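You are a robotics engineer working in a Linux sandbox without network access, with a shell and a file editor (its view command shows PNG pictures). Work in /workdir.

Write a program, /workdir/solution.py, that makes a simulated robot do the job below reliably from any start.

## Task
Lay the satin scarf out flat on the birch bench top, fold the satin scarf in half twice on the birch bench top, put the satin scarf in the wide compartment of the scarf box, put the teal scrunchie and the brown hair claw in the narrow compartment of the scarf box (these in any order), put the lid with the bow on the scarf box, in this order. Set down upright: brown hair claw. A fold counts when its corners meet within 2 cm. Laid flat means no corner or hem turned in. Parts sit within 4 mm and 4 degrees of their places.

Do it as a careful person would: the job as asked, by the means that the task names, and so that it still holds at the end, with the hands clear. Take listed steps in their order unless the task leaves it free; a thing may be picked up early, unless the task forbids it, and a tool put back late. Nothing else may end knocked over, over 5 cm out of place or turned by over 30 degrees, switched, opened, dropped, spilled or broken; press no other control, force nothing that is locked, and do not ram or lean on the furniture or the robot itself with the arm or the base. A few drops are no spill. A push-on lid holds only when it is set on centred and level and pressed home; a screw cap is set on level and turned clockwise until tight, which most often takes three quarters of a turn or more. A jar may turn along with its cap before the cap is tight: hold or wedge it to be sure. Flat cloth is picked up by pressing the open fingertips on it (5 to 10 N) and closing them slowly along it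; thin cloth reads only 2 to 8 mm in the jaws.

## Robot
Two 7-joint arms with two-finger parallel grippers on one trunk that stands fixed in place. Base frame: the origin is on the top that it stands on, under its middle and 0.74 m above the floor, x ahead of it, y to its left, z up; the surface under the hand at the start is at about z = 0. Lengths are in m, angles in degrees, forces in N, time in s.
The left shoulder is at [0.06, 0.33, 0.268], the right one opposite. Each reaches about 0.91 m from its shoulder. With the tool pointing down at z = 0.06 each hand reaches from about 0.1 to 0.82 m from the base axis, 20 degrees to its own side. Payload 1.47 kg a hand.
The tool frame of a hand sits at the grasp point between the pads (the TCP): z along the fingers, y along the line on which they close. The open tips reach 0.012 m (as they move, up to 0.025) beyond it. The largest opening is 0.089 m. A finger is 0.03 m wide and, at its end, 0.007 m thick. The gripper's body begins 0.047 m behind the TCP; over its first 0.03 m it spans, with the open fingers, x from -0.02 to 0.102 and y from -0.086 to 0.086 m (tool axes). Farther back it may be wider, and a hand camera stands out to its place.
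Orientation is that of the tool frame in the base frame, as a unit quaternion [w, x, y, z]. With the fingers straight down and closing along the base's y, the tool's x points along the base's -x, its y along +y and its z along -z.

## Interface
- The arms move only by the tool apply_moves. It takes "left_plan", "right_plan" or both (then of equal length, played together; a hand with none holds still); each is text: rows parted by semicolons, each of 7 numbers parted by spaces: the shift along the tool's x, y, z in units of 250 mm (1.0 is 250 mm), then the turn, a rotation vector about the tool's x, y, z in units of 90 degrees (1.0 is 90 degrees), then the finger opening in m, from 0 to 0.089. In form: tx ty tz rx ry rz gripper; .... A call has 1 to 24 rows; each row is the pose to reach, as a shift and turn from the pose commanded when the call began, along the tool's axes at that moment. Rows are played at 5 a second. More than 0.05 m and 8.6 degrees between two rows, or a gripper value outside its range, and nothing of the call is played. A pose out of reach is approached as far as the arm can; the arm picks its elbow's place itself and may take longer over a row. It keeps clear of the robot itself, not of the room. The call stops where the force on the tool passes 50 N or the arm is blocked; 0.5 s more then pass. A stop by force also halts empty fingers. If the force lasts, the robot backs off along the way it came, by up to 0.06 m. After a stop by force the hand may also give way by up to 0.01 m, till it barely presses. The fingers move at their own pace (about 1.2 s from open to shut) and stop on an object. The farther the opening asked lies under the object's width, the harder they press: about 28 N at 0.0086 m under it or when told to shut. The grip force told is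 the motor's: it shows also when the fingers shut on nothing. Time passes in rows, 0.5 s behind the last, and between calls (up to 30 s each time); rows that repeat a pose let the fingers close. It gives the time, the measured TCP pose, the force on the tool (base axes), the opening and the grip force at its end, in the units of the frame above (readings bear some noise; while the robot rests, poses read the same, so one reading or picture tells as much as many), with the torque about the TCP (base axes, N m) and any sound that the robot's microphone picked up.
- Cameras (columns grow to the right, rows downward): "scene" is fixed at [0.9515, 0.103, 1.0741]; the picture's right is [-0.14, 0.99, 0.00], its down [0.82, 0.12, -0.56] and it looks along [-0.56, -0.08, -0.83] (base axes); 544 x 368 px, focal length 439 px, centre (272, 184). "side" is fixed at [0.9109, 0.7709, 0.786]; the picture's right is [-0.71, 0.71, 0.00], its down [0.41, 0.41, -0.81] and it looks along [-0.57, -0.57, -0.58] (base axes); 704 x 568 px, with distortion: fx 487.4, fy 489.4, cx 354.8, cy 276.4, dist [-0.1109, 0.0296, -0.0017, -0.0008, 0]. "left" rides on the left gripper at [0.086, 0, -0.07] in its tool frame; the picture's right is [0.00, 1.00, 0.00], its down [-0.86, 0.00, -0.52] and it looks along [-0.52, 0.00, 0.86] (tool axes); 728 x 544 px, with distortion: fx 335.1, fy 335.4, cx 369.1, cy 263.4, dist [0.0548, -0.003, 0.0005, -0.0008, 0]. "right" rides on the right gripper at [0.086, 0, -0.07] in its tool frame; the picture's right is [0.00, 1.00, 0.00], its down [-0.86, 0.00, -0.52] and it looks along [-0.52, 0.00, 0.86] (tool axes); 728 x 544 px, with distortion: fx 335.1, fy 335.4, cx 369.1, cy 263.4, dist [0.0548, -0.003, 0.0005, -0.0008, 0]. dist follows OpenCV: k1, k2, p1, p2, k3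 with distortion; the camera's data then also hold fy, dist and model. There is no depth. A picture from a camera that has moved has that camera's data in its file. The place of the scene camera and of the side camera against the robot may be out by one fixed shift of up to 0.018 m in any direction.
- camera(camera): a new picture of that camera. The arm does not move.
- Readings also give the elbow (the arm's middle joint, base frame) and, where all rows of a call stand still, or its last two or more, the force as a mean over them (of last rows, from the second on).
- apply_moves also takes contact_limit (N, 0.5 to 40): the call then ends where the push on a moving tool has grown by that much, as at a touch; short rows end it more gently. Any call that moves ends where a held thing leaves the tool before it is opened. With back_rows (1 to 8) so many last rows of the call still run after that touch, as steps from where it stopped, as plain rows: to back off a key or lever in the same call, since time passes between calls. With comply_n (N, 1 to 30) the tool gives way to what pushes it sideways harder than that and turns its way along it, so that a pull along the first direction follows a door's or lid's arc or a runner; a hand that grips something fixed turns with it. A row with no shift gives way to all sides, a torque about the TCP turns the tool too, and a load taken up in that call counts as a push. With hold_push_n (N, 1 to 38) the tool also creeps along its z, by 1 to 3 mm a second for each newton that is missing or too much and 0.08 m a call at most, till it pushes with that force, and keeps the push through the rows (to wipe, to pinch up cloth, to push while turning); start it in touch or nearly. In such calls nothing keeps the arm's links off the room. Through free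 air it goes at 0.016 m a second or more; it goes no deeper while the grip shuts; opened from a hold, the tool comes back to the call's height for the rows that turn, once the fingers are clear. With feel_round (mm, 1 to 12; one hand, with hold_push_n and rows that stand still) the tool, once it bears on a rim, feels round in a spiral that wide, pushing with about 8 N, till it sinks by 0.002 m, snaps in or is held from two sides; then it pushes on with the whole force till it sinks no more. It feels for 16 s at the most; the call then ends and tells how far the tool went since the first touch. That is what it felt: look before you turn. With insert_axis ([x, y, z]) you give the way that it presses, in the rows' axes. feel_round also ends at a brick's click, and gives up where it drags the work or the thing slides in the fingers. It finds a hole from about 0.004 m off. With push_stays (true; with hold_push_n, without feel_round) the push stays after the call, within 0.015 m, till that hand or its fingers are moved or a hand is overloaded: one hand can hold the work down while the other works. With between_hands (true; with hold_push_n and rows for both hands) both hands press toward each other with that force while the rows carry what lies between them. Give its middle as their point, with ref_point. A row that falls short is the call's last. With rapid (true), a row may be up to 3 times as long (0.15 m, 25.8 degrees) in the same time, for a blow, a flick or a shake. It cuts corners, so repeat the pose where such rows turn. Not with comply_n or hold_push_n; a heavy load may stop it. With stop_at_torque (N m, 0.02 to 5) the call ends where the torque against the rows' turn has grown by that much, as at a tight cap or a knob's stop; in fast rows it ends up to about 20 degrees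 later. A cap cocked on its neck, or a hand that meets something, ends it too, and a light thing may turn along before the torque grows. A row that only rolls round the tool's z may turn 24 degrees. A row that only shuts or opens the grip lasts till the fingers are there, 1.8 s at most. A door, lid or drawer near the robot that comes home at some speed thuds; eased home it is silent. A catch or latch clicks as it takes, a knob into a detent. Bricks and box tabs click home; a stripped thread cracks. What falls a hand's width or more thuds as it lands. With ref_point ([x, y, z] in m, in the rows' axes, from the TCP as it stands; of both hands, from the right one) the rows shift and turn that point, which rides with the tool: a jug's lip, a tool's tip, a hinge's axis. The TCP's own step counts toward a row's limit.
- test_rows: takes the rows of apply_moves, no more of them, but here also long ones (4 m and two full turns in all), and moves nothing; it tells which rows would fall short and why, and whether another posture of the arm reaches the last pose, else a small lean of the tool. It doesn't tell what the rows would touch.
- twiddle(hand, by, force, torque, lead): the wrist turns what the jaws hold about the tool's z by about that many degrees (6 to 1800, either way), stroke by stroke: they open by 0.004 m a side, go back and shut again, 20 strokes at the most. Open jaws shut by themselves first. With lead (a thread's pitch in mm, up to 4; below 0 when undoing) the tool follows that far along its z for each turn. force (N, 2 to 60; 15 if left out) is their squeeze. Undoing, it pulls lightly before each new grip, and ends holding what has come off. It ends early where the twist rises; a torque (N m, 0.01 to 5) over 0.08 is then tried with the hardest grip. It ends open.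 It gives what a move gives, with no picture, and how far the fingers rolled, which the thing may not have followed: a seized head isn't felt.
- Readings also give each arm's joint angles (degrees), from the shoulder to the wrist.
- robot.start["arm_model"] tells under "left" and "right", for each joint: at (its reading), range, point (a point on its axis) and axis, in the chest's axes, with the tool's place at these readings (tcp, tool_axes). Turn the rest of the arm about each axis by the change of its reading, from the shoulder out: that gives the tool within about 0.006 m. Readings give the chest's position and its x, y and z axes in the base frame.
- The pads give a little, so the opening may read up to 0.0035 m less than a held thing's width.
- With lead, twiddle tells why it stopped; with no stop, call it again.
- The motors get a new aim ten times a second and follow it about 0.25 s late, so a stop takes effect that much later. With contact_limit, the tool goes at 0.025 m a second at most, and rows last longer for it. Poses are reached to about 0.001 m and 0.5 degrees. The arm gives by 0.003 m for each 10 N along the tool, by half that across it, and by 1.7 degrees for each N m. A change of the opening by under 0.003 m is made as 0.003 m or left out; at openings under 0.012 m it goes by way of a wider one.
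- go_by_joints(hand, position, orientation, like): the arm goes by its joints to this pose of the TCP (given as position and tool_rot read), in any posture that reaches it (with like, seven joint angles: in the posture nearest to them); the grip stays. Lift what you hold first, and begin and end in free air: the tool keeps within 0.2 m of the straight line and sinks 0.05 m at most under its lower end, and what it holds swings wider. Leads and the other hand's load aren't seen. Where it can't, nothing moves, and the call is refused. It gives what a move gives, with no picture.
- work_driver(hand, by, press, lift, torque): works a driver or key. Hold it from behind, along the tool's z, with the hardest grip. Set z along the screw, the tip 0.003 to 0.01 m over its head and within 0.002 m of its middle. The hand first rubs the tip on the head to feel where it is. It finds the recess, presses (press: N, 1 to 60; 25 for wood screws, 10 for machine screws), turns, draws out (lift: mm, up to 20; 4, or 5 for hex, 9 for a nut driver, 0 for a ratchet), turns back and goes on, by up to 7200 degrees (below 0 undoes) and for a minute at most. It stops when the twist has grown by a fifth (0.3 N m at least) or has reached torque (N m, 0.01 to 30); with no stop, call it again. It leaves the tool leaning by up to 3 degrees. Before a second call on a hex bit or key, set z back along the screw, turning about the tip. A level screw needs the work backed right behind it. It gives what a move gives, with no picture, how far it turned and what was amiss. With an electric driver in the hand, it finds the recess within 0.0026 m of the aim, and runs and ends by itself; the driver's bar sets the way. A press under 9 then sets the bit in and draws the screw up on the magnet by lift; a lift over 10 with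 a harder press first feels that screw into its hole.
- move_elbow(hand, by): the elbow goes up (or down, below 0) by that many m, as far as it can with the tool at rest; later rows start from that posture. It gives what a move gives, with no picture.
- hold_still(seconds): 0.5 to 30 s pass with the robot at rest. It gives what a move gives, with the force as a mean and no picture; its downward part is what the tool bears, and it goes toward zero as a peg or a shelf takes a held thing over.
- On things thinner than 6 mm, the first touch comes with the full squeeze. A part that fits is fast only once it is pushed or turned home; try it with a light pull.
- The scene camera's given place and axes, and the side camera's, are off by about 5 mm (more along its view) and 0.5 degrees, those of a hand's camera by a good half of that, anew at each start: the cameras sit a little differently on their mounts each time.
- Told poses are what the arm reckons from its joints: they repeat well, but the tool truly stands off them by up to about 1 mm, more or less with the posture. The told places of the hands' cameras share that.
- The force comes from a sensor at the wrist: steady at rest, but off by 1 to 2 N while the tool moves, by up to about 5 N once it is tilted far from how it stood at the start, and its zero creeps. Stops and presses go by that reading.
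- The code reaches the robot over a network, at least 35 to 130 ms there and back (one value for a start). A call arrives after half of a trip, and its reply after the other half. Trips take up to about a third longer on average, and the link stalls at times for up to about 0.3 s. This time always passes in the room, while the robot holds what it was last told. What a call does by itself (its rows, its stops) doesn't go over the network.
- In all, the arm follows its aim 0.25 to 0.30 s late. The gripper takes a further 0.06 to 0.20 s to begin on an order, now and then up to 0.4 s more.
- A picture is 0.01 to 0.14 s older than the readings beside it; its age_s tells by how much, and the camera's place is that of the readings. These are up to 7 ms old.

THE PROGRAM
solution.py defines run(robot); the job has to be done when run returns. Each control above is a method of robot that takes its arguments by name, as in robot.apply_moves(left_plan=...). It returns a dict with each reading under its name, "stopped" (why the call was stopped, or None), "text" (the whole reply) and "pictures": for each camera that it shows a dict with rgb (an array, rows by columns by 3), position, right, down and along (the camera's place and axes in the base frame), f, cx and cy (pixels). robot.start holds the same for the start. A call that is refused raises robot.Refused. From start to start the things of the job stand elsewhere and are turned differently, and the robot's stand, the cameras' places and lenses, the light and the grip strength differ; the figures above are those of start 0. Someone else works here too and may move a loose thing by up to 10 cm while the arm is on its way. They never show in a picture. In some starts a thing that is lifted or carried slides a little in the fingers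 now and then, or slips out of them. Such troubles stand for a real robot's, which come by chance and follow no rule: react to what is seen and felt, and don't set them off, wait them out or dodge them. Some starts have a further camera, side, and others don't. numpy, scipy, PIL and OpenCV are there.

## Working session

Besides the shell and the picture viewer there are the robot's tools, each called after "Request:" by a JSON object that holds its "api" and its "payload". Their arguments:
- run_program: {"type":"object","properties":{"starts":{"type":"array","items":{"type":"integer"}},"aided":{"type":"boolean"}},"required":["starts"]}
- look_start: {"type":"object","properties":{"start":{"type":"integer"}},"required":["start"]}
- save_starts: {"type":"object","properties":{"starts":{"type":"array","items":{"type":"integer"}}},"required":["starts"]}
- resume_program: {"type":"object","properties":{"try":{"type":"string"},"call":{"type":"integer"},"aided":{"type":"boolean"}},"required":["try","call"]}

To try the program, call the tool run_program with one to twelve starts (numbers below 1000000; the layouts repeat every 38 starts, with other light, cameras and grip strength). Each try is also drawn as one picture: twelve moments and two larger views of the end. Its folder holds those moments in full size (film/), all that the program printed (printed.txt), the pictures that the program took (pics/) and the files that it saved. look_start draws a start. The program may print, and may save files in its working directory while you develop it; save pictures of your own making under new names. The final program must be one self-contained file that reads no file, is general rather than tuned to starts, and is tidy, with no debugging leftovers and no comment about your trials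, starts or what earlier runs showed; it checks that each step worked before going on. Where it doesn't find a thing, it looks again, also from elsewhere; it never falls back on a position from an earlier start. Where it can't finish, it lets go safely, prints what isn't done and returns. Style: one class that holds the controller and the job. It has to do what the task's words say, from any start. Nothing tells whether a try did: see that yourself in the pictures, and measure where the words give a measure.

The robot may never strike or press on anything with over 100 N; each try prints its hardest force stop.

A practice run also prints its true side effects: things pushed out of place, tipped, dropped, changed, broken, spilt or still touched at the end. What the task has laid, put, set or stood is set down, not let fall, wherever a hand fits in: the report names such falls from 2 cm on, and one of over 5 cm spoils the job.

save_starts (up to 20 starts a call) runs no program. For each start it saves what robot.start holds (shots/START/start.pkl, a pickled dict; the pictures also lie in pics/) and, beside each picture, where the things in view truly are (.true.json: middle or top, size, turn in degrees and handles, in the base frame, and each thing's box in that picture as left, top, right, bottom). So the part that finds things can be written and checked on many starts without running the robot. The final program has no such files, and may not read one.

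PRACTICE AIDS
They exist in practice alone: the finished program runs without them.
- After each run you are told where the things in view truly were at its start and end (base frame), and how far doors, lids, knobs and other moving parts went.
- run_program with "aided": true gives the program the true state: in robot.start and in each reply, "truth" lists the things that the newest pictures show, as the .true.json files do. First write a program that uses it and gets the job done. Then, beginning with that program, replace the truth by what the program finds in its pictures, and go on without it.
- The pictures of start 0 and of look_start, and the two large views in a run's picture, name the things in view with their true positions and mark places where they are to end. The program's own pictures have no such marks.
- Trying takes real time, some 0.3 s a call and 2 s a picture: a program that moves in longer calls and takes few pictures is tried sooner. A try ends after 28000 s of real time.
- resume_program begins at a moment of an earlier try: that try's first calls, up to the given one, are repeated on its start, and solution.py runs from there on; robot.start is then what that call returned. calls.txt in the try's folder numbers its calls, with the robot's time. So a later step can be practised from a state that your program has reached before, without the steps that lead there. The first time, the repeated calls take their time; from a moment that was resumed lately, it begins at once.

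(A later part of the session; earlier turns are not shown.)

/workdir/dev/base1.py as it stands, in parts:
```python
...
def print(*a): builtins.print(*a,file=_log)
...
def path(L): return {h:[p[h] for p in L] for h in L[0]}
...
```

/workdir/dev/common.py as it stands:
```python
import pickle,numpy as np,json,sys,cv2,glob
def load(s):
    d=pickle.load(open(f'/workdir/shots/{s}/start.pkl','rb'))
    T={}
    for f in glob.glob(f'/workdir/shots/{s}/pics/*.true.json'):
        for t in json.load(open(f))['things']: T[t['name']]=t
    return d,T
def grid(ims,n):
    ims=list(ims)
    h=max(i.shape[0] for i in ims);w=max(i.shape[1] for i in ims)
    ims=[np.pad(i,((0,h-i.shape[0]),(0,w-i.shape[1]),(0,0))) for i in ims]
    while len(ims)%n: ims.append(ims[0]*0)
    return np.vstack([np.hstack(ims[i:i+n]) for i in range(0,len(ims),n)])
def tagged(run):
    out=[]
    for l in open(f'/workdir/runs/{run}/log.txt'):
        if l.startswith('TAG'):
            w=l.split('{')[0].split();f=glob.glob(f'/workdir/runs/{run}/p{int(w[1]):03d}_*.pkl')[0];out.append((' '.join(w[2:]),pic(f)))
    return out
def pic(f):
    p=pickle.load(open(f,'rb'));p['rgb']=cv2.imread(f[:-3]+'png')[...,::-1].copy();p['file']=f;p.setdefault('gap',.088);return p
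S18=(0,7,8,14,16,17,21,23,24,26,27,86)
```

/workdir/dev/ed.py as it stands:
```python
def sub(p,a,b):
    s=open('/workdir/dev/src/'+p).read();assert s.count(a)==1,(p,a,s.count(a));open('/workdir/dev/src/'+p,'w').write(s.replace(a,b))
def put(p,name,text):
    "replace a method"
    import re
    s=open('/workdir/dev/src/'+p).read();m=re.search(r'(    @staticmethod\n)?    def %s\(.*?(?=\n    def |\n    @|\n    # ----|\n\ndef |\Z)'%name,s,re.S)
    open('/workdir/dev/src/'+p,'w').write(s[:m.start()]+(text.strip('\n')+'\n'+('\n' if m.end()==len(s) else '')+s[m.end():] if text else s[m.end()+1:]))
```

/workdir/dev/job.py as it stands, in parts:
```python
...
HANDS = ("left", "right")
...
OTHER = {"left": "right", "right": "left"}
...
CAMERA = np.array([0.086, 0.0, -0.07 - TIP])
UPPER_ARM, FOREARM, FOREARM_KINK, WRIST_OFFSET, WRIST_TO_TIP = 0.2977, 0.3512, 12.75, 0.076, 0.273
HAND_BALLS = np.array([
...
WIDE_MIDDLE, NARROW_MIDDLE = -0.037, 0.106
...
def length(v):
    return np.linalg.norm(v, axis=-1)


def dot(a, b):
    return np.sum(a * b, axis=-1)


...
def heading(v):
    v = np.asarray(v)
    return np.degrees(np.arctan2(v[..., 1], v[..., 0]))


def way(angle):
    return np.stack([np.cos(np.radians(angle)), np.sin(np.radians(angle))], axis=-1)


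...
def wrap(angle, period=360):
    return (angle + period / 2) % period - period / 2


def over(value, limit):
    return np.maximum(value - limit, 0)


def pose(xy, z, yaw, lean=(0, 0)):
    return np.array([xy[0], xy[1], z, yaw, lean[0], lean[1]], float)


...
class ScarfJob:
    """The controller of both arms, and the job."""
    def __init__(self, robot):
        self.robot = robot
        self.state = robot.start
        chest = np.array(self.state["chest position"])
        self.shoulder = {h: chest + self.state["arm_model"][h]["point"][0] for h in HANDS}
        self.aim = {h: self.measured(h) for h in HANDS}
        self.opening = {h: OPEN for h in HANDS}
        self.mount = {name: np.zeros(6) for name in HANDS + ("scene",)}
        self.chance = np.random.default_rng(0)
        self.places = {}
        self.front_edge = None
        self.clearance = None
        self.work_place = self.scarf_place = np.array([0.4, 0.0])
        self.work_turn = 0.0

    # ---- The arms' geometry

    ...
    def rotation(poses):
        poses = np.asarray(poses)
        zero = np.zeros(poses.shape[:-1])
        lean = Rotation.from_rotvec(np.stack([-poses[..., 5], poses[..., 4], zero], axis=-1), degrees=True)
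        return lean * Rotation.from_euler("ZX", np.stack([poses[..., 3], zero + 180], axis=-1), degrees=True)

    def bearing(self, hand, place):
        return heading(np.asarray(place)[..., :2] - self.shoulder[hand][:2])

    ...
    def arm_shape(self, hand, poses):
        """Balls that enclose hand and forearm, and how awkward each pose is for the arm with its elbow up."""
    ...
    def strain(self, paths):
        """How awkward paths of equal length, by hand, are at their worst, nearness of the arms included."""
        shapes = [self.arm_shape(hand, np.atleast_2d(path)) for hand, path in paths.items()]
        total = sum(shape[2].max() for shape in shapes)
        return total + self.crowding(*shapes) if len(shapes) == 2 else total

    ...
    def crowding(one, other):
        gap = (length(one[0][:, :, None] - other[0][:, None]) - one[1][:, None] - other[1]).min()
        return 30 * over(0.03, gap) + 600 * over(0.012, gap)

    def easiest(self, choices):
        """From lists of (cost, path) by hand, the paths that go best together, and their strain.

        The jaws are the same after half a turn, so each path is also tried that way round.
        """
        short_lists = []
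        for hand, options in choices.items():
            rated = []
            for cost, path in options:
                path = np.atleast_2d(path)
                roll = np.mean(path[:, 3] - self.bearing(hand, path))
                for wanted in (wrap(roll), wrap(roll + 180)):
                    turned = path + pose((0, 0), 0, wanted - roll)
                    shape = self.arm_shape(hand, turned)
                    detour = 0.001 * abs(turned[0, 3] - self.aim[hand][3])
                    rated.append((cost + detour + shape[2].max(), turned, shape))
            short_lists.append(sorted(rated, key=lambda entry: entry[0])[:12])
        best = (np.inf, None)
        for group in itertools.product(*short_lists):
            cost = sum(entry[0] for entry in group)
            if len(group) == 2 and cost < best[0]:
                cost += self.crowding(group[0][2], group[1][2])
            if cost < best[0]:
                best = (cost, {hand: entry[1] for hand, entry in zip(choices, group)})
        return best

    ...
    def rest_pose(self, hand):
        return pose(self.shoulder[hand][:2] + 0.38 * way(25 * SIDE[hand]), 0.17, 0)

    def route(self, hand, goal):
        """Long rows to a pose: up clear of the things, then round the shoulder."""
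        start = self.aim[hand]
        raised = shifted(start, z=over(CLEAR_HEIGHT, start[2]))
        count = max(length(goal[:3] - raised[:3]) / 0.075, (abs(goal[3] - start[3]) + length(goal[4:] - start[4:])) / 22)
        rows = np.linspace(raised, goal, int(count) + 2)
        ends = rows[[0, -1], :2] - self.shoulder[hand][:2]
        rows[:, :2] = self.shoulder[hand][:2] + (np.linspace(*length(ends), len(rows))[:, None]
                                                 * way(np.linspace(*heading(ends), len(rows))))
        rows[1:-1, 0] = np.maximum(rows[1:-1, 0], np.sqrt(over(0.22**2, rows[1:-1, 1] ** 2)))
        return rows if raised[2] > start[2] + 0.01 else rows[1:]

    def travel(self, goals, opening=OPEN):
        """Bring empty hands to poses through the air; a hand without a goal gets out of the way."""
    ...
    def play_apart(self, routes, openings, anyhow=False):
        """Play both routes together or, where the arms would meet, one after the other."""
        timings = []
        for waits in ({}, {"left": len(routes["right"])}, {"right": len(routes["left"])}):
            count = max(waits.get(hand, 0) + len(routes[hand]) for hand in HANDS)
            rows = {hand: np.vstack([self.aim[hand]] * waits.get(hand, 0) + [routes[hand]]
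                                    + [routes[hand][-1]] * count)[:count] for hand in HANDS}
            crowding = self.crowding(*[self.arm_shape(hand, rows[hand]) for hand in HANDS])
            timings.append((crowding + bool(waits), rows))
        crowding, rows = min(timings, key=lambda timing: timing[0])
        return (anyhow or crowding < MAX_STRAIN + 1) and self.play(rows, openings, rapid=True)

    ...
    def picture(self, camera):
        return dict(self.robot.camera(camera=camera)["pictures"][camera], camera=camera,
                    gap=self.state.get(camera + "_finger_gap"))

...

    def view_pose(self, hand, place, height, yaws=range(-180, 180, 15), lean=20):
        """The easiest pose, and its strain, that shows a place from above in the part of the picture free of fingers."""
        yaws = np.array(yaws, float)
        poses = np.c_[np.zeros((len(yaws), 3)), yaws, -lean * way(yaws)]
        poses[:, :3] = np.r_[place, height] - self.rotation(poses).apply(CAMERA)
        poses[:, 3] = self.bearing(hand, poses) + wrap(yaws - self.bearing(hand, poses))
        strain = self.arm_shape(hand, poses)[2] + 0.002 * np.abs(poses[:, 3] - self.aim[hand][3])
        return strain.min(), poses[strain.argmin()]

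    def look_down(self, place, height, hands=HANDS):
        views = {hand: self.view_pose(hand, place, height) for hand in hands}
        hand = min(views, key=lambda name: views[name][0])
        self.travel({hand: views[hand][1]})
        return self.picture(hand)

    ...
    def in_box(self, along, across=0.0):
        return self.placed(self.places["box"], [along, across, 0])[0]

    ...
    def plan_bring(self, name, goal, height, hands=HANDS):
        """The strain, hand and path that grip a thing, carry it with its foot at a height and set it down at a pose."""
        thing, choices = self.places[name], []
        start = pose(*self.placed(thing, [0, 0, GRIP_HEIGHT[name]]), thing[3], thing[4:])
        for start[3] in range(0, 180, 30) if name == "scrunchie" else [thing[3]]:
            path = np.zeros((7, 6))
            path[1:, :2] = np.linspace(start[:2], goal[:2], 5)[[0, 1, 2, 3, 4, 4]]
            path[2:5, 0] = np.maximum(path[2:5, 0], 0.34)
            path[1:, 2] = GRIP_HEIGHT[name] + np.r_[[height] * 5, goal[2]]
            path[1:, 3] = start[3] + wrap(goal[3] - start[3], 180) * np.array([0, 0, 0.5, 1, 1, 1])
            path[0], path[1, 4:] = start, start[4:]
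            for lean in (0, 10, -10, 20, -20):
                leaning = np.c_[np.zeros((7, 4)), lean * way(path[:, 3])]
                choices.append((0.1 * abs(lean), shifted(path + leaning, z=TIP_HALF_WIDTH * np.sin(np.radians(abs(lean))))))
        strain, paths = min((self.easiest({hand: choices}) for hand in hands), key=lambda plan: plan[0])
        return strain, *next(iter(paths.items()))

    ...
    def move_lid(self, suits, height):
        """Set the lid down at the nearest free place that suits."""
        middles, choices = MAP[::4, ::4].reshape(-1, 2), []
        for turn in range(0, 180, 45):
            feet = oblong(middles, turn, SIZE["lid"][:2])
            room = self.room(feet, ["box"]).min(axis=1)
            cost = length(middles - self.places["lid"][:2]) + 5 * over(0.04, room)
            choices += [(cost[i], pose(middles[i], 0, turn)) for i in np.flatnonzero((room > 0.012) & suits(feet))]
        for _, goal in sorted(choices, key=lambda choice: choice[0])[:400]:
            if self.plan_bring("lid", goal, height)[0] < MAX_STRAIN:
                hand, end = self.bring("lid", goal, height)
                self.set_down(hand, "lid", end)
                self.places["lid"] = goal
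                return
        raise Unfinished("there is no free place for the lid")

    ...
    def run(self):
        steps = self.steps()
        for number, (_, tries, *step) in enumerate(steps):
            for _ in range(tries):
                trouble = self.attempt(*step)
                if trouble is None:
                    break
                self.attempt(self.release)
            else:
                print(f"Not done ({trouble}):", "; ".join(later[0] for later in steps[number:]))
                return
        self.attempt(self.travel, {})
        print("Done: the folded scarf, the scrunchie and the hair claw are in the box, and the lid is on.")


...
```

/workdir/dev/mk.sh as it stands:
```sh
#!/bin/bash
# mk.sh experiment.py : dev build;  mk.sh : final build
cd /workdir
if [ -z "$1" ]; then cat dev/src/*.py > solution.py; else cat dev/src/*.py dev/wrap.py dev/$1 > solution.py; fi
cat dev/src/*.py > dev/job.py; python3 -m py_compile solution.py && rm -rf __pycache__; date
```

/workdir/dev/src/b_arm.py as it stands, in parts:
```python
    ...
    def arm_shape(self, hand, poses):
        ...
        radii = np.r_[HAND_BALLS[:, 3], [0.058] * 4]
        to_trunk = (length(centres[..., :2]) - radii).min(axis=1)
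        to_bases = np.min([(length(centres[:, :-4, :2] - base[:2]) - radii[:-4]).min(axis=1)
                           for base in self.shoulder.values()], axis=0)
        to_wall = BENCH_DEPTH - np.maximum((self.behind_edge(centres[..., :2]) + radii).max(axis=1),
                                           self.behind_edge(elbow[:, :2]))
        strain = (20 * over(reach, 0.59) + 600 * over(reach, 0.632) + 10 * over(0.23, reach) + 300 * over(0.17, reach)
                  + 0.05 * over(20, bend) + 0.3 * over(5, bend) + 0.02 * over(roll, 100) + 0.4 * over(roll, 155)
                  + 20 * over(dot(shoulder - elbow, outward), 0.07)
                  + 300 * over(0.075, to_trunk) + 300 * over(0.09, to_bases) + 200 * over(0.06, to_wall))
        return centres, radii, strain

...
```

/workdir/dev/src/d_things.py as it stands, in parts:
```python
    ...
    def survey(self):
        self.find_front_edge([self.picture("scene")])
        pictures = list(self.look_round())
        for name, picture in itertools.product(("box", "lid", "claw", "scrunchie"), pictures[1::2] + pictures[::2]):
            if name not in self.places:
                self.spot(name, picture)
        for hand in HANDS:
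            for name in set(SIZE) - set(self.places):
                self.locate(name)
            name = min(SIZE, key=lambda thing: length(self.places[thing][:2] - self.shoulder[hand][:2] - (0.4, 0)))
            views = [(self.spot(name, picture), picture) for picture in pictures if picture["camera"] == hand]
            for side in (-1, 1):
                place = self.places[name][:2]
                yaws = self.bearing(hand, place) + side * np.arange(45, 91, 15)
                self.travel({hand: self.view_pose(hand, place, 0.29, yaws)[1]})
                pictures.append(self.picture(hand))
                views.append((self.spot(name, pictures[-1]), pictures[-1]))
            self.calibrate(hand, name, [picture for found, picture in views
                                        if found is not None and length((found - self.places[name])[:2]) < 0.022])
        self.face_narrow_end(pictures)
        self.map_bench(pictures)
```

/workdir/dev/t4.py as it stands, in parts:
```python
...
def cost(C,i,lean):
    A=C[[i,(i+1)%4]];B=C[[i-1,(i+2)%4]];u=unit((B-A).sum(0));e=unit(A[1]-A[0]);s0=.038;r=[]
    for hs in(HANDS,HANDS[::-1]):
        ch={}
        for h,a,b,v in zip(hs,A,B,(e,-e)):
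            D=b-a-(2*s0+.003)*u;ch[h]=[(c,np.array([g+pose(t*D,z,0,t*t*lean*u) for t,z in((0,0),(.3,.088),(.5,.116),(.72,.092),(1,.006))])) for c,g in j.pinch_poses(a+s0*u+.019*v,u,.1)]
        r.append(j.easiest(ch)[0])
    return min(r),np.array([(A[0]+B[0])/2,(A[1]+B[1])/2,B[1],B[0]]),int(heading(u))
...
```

View /workdir/dev/m.png

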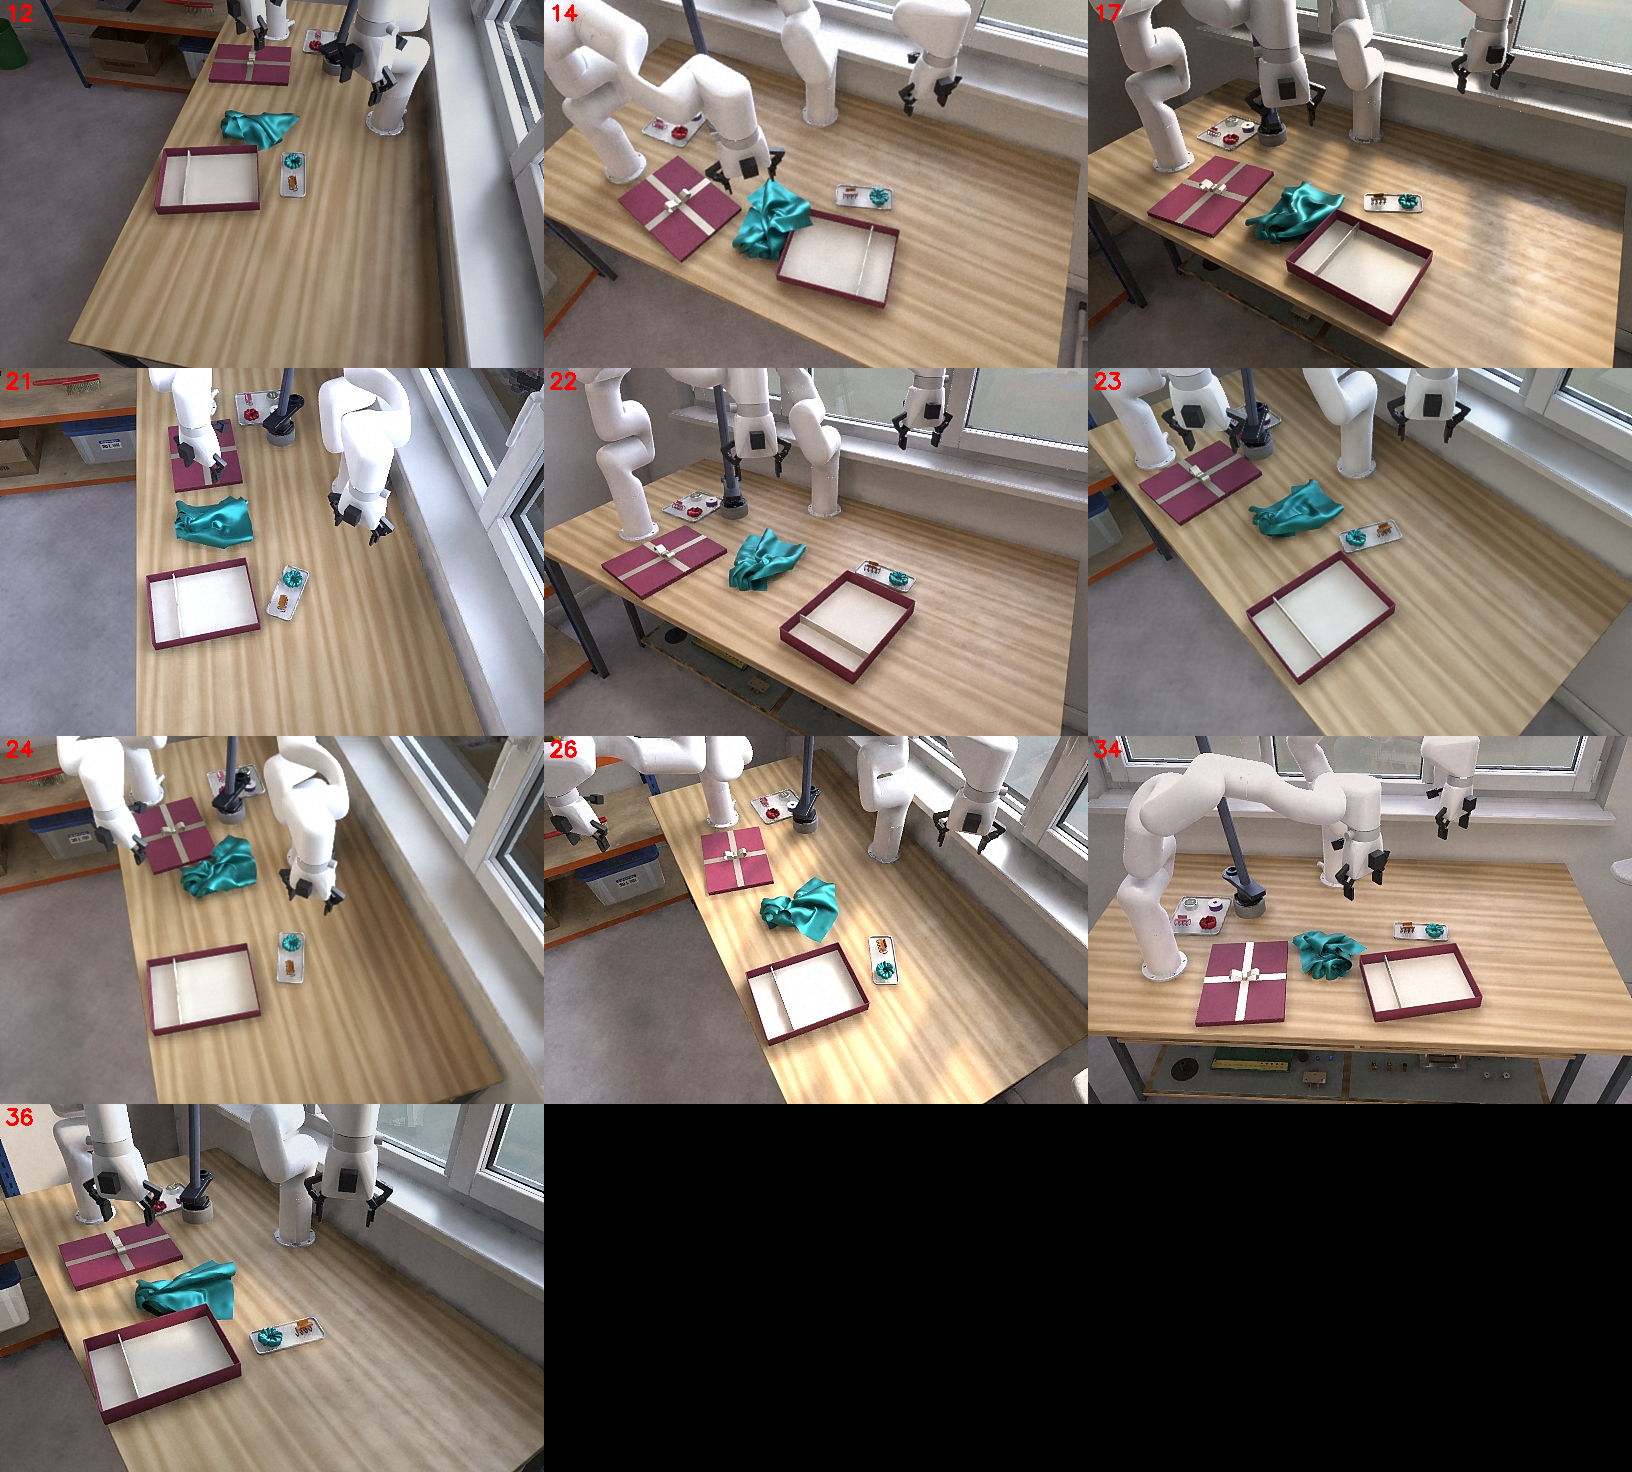

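```bash
cd /workdir/dev; cat > /tmp/p.py <<'E'
import sys;sys.path.insert(0,'/workdir/dev')
from ed import *
sub('a_head.py','UPPER_ARM, FOREARM,','SIGHT = np.array([-0.342, 0.0, 0.94])\nUPPER_ARM, FOREARM,')
sub('a_head.py','        self.places = {}\n','        self.unrest = 0.0\n        self.places = {}\n')
sub('a_head.py','        self.work_turn = 0.0\n','        self.work_turn = 0.0\n        self.fold_way = None\n')
put('c_see.py','view_pose','''
    def view_pose(self, hand, place, distance, yaws=range(-180, 180, 15)):
        """The easiest pose, and its strain, that shows a place from above in the part of the picture free of fingers."""
        yaws, tilts = np.array(list(itertools.product(yaws, (0, 10, -10, 20, -20))), float).T
        leans = tilts[:, None] * way(self.bearing(hand, place)) + heading(SIGHT[::-2]) * way(yaws)
        poses = np.c_[np.zeros((len(yaws), 3)), yaws, leans]
        poses[:, :3] = np.r_[place, 0] - self.rotation(poses).apply(CAMERA + distance * SIGHT)
        poses[:, 3] = self.bearing(hand, poses) + wrap(yaws - self.bearing(hand, poses))
        shape = self.arm_shape(hand, poses)
        strain = (shape[2] + self.crowding(shape, self.resting_shape(OTHER[hand])) + 0.1 * np.abs(tilts)
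                  + 0.002 * np.abs(poses[:, 3] - self.aim[hand][3]) + self.unrest * self.chance.random(len(poses)))
        return strain.min(), poses[strain.argmin()]
''')
put('c_see.py','look_down','''
    def look_down(self, place, distance, hands=HANDS):
        views = {hand: self.view_pose(hand, place, distance) for hand in hands}
        hand = min(views, key=lambda name: views[name][0])
        self.travel({hand: views[hand][1]})
        return self.picture(hand)
''')
sub('b_arm.py','return total + self.crowding(*shapes) if','return total + self.crowding(*shapes).max() if')
sub('b_arm.py','- one[1][:, None] - other[1]).min()','- one[1][:, None] - other[1]).min(axis=(1, 2))')
sub('b_arm.py','''                    detour = 0.001 * abs(turned[0, 3] - self.aim[hand][3])
''','''                    detour = 0.001 * abs(turned[0, 3] - self.aim[hand][3]) + self.unrest * (self.chance.random() - 0.5)
''')
sub('b_arm.py','''            if len(group) == 2 and cost < best[0]:
                cost += self.crowding(group[0][2], group[1][2])
''','''            if cost < best[0]:
                cost += self.crowding(*[entry[2] for entry in group], *idle).max()
''')
sub('b_arm.py','''        best = (np.inf, None)
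        for group''','''        best, idle = (np.inf, None), [self.resting_shape(hand) for hand in HANDS if hand not in choices]
        for group''')
sub('b_arm.py','''    def route(self''','''    def resting_shape(self, hand):
        return self.arm_shape(hand, self.rest_pose(hand)[None])

    def route(self''')
sub('b_arm.py','for hand in HANDS])\n            timings','for hand in HANDS]).max()\n            timings')
sub('h_job.py','''            cost = length(middles - self.places["lid"][:2]) + 5 * over(0.04, room)
            choices += [(cost[i], pose(middles[i], 0, turn)) for i in np.flatnonzero((room > 0.012) & suits(feet))]
''','''            cost = length(middles - self.places["lid"][:2]) + 10 * over(0.05, room) + 3 * over(0.42, to_bases)
            free = (room > 0.02) & (to_bases > 0.3) & suits(feet)
            choices += [(cost[i], pose(middles[i], 0, turn)) for i in np.flatnonzero(free)]
''')
sub('h_job.py','''        for turn in range(0, 180, 45):
            feet''','''        to_bases = np.min([length(middles - base[:2]) for base in self.shoulder.values()], axis=0)
        for turn in range(0, 180, 45):
            feet''')
sub('h_job.py','for lean in (0, 10, -10, 20, -20):\n                leaning','for lean in range(-30, 31, 10):\n                leaning')
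sub('h_job.py','''            for _ in range(tries):
                trouble''','''            for failures in range(tries):
                self.unrest = min(failures, 3)
                trouble''')
E
python3 /tmp/p.py; ./mk.sh e12.py; python3 t12.py; cat > t14.py <<'E'
from common import *
from job import *
for s in (3,27,23):
    class R: start,T=load(s%38)
    j=ScarfJob(R);j.__dict__.update(pickle.load(open('/workdir/runs/019_start%d/job.pkl'%s,'rb')))
    for n in('claw','scrunchie'):
        c,h,P=j.plan_bring(n,pose(j.in_box(NARROW_MIDDLE,.046),.005,j.places['box'][3]),.054)
        ce=j.arm_shape(h,P)[0];print(s,n,round(c,1),h,P[0].round(3),'reach',length(ce[0,-4]-j.shoulder[h]).round(3))
        for l in (20,-20):
            p=P[0].copy();p[4:]=l*way(p[3]);a=j.arm_shape(h,p[None]);print('  ',l,length(a[0][0,-4]-j.shoulder[h]).round(3),a[2].round(1))
    for h in HANDS:
      for side in(-1,1):
        pl=j.places['lid' if h=='right' else 'box'][:2];c,p=j.view_pose(h,pl,.29,j.bearing(h,pl)+side*np.arange(45,91,15));print(h,round(c,1),p.round(2))
E
python3 t14.py
```

```text
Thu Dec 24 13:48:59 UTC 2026
0 [ 0.42 -0.16] 0 room 0.053 fold 23.8 = 1.6 (90) + 2.1 (0; 2.0) [([0.48, -0.56, 0.0], 0.3, 'right')] 0.5 0.3 s
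7 [ 0.42 -0.16] 0 room 0.051 fold 3.7 = 1.6 (90) + 2.1 (0; 2.0) [([0.46, -0.56, 0.0], 0.2, 'right')] 0.5 0.3 s
8 [ 0.4  -0.18] -15 room 0.049 fold 35.9 = 0.6 (74) + 13.3 (-15; 4.3) [([0.46, -0.62, 0.0], 0.2, 'right')] 0.5 0.3 s
14 [ 0.37 -0.06] -30 room -0.006 fold 10.9 = 0.9 (60) + 4.6 (-29; 4.5) [([0.48, 0.58, 90.0], 0.7, 'left')] 0.4 0.3 s
16 [ 0.4  -0.17] 0 room 0.053 fold 11.5 = 2.2 (90) + 2.4 (0; 2.3) [([0.48, -0.56, 0.0], 0.2, 'right')] 0.5 0.3 s
17 [ 0.35 -0.05] 30 room 0.012 fold 39.2 = 0.8 (29) + 11.3 (120; 4.2) [([0.48, 0.56, 90.0], 0.5, 'left')] 0.5 0.4 s
21 [0.4 0. ] -45 room 0.050 fold 6.9 = 2.8 (45) + 4.0 (135; 4.0) [([0.48, 0.62, 90.0], 0.7, 'left')] 0.5 0.3 s
23 [0.32 0.03] -45 room 0.034 fold 8.9 = 5.0 (45) + 3.9 (-45; 3.8) [([0.5, 0.6, 135.0], 1.4, 'left')] 0.5 0.3 s
24 [0.36 0.09] -45 room 0.048 fold 9.7 = 5.8 (45) + 3.9 (-45; 3.8) [([0.48, 0.7, 90.0], 0.8, 'left')] 0.5 0.3 s
26 [0.41 0.01] -45 room 0.051 fold 7.9 = 3.1 (45) + 4.1 (135; 4.1) [([0.5, 0.64, 90.0], 0.7, 'left')] 0.5 0.3 s
27 [ 0.41 -0.07] 0 room 0.053 fold 5.4 = 3.3 (90) + 2.1 (0; 2.0) [([0.48, -0.46, 0.0], 0.2, 'right')] 0.5 0.3 s
86 [ 0.41 -0.12] 0 room 0.049 fold 3.6 = 1.7 (90) + 1.9 (0; 1.8) [([0.48, -0.52, 0.0], 0.1, 'right')] 0.5 0.3 s
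3 claw 3.8 left [ 1.7400e-01  2.1800e-01  1.5000e-02 -1.0710e+00  2.9995e+01 -5.6100e-01] reach 0.21
   20 0.167 [1.5]
   -20 0.036 [55.7]
3 scrunchie 2.4 left [ 2.40e-01  2.69e-01  1.30e-02 -0.00e+00  2.00e+01  0.00e+00] reach 0.211
   20 0.211 [0.2]
   -20 0.039 [66.]
left 0.4 [  0.46   0.37   0.17 -44.32 -14.3   13.97]
left 0.2 [  0.48   0.29   0.17  75.68  -4.95 -19.37]
right 0.5 [  0.45  -0.38   0.17 -57.38 -10.78  16.84]
right 0.2 [  0.46  -0.46   0.17  62.62  -9.19 -17.75]
27 claw 9.9 left [2.2000e-01 3.1700e-01 1.5000e-02 8.1447e+01 4.4620e+00 2.9666e+01] reach 0.15
   20 0.12 [17.4]
   -20 0.108 [21.8]
27 scrunchie 2.9 left [ 1.9600e-01  2.2700e-01  1.3000e-02 -3.0000e+01  1.7321e+01 -1.0000e+01] reach 0.194
   20 0.194 [0.4]
   -20 0.067 [62.3]
left 0.5 [  0.44   0.32   0.17 -51.23 -12.52  15.59]
left 0.2 [  0.45   0.24   0.17  68.77  -7.24 -18.64]
right 0.5 [  0.45  -0.38   0.17 -57.52 -10.74  16.87]
right 0.2 [  0.46  -0.47   0.17  62.48  -9.24 -17.73]
23 claw 0.3 left [ 3.4500e-01  4.1600e-01  9.0000e-03 -6.3592e+01  0.0000e+00  0.0000e+00] reach 0.223
   20 0.255 [0.]
   -20 0.226 [0.]
23 scrunchie 0.2 left [3.75e-01 3.38e-01 9.00e-03 3.00e+01 0.00e+00 0.00e+00] reach 0.239
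   20 0.328 [0.]
   -20 0.171 [2.3]
left 0.5 [  0.58   0.31   0.17 -50.65 -12.68  15.46]
left 0.2 [  0.6    0.23   0.17  69.35  -7.05 -18.71]
right 4.2 [  0.11  -0.15   0.17   0.85 -19.99  -0.3 ]
right 1.8 [ 2.2000e-01 -1.5000e-01  1.7000e-01  1.5085e+02  2.2330e+01 -1.0100e+00]
```

View /workdir/dev/m.png

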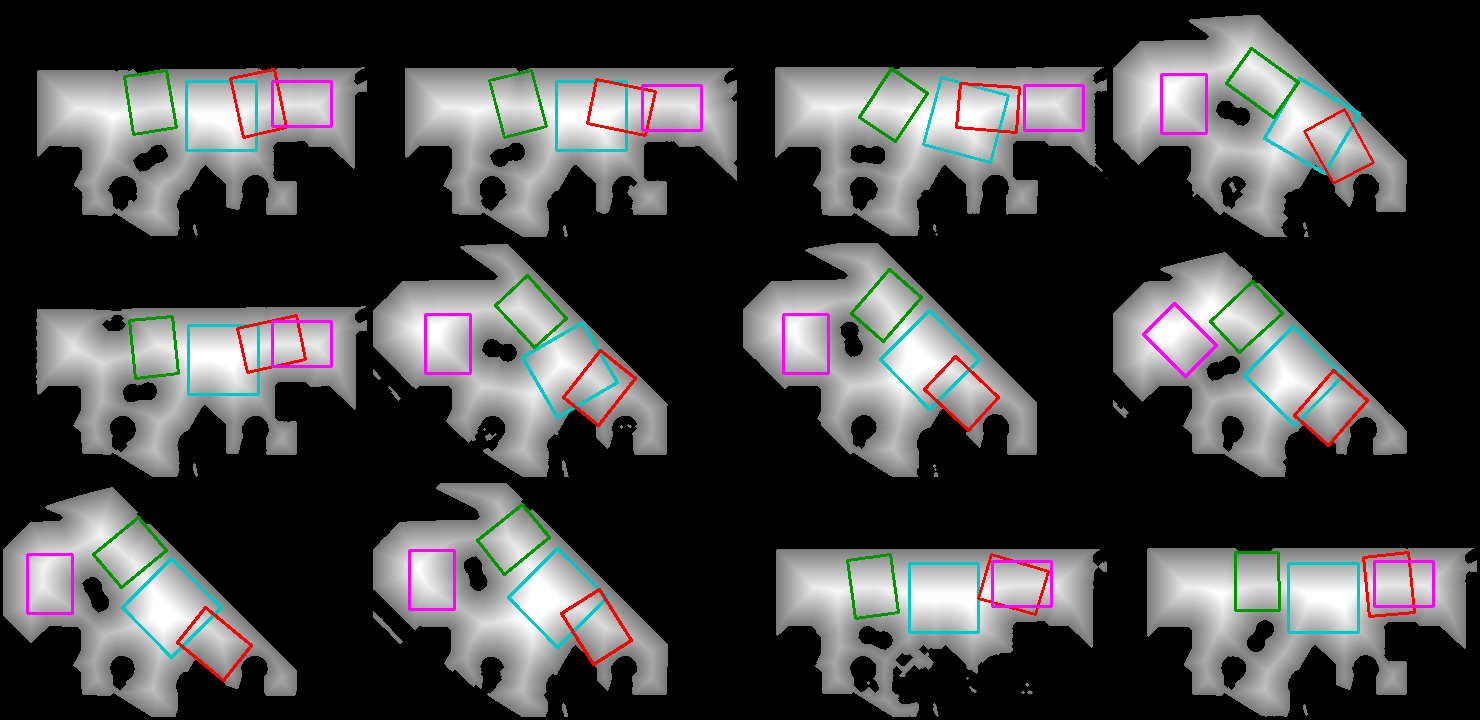

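```bash
cd /workdir/dev; cat > /tmp/p.py <<'E'
import sys;sys.path.insert(0,'/workdir/dev')
from ed import *
sub('b_arm.py','''+ 20 * over(dot(shoulder - elbow, outward), 0.07)
''','''+ 20 * over(dot(shoulder - elbow, outward), 0.07) + 500 * over(0.067, poses[:, 2] + axes[:, 2] @ CAMERA)
''')
sub('d_things.py','place = self.places[name][:2]\n','place = np.maximum(self.places[name][:2], (0.26, -np.inf))\n')
E
python3 /tmp/p.py; ./mk.sh e12.py; python3 t14.py | grep -v '^  '; time python3 fake.py 23 | tail -5; python3 fake.py 3 | tail -3
```

```text
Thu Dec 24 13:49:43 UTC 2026
3 claw 3.8 left [ 1.7400e-01  2.1800e-01  1.3000e-02 -1.0710e+00  1.9997e+01 -3.7400e-01] reach 0.167
3 scrunchie 2.4 left [ 2.40e-01  2.69e-01  1.30e-02 -0.00e+00  2.00e+01  0.00e+00] reach 0.211
left 0.4 [  0.46   0.37   0.17 -44.32 -14.3   13.97]
left 0.2 [  0.48   0.29   0.17  75.68  -4.95 -19.37]
right 0.5 [  0.45  -0.38   0.17 -57.38 -10.78  16.84]
right 0.2 [  0.46  -0.46   0.17  62.62  -9.19 -17.75]
27 claw 12.9 left [ 2.2000e-01  3.1700e-01  1.5000e-02 -9.8553e+01  4.4620e+00  2.9666e+01] reach 0.15
27 scrunchie 2.9 left [ 1.9600e-01  2.2700e-01  1.3000e-02 -3.0000e+01  1.7321e+01 -1.0000e+01] reach 0.194
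left 0.5 [  0.44   0.32   0.17 -51.23 -12.52  15.59]
left 0.2 [  0.45   0.24   0.17  68.77  -7.24 -18.64]
right 0.5 [  0.45  -0.38   0.17 -57.52 -10.74  16.87]
right 0.2 [  0.46  -0.47   0.17  62.48  -9.24 -17.73]
23 claw 0.3 left [ 3.4500e-01  4.1600e-01  9.0000e-03 -6.3592e+01  0.0000e+00  0.0000e+00] reach 0.223
23 scrunchie 0.2 left [3.75e-01 3.38e-01 9.00e-03 3.00e+01 0.00e+00 0.00e+00] reach 0.239
left 0.5 [  0.58   0.31   0.17 -50.65 -12.68  15.46]
left 0.2 [  0.6    0.23   0.17  69.35  -7.05 -18.71]
right 4.2 [  0.11  -0.15   0.17   0.85 -19.99  -0.3 ]
right 1.8 [ 2.2000e-01 -1.5000e-01  1.7000e-01  1.5085e+02  2.2330e+01 -1.0100e+00]
STEP survey ok t=15 #17 WORK [330 30] -45 13 narrow [-1 0] STEP make_room ok t=36 #32 STEP put_in_narrow claw ok t=59 #54 STEP put_in_narrow scrunchie ok t=86 #76 LID False -1 0.1 0.019 LID True 25 0.0 0.046 STEP put_lid_on ok t=108 #97 END t=109 wall=4 
Done: the folded scarf, the scrunchie and the hair claw are in the box, and the lid is on.
STEP survey ok t=14 #17 WORK [430 -80] 0 53 narrow [0 0] STEP make_room ok t=15 #19 STEP put_in_narrow claw ok t=41 #39 STEP put_in_narrow scrunchie ok t=67 #61 LID False 0 0.1 0.021 LID True 26 0.0 0.046 STEP put_lid_on ok t=105 #92 END t=106 wall=5 
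Done: the folded scarf, the scrunchie and the hair claw are in the box, and the lid is on.
real	0m4.529s
user	0m4.372s
sys	0m0.356s
```

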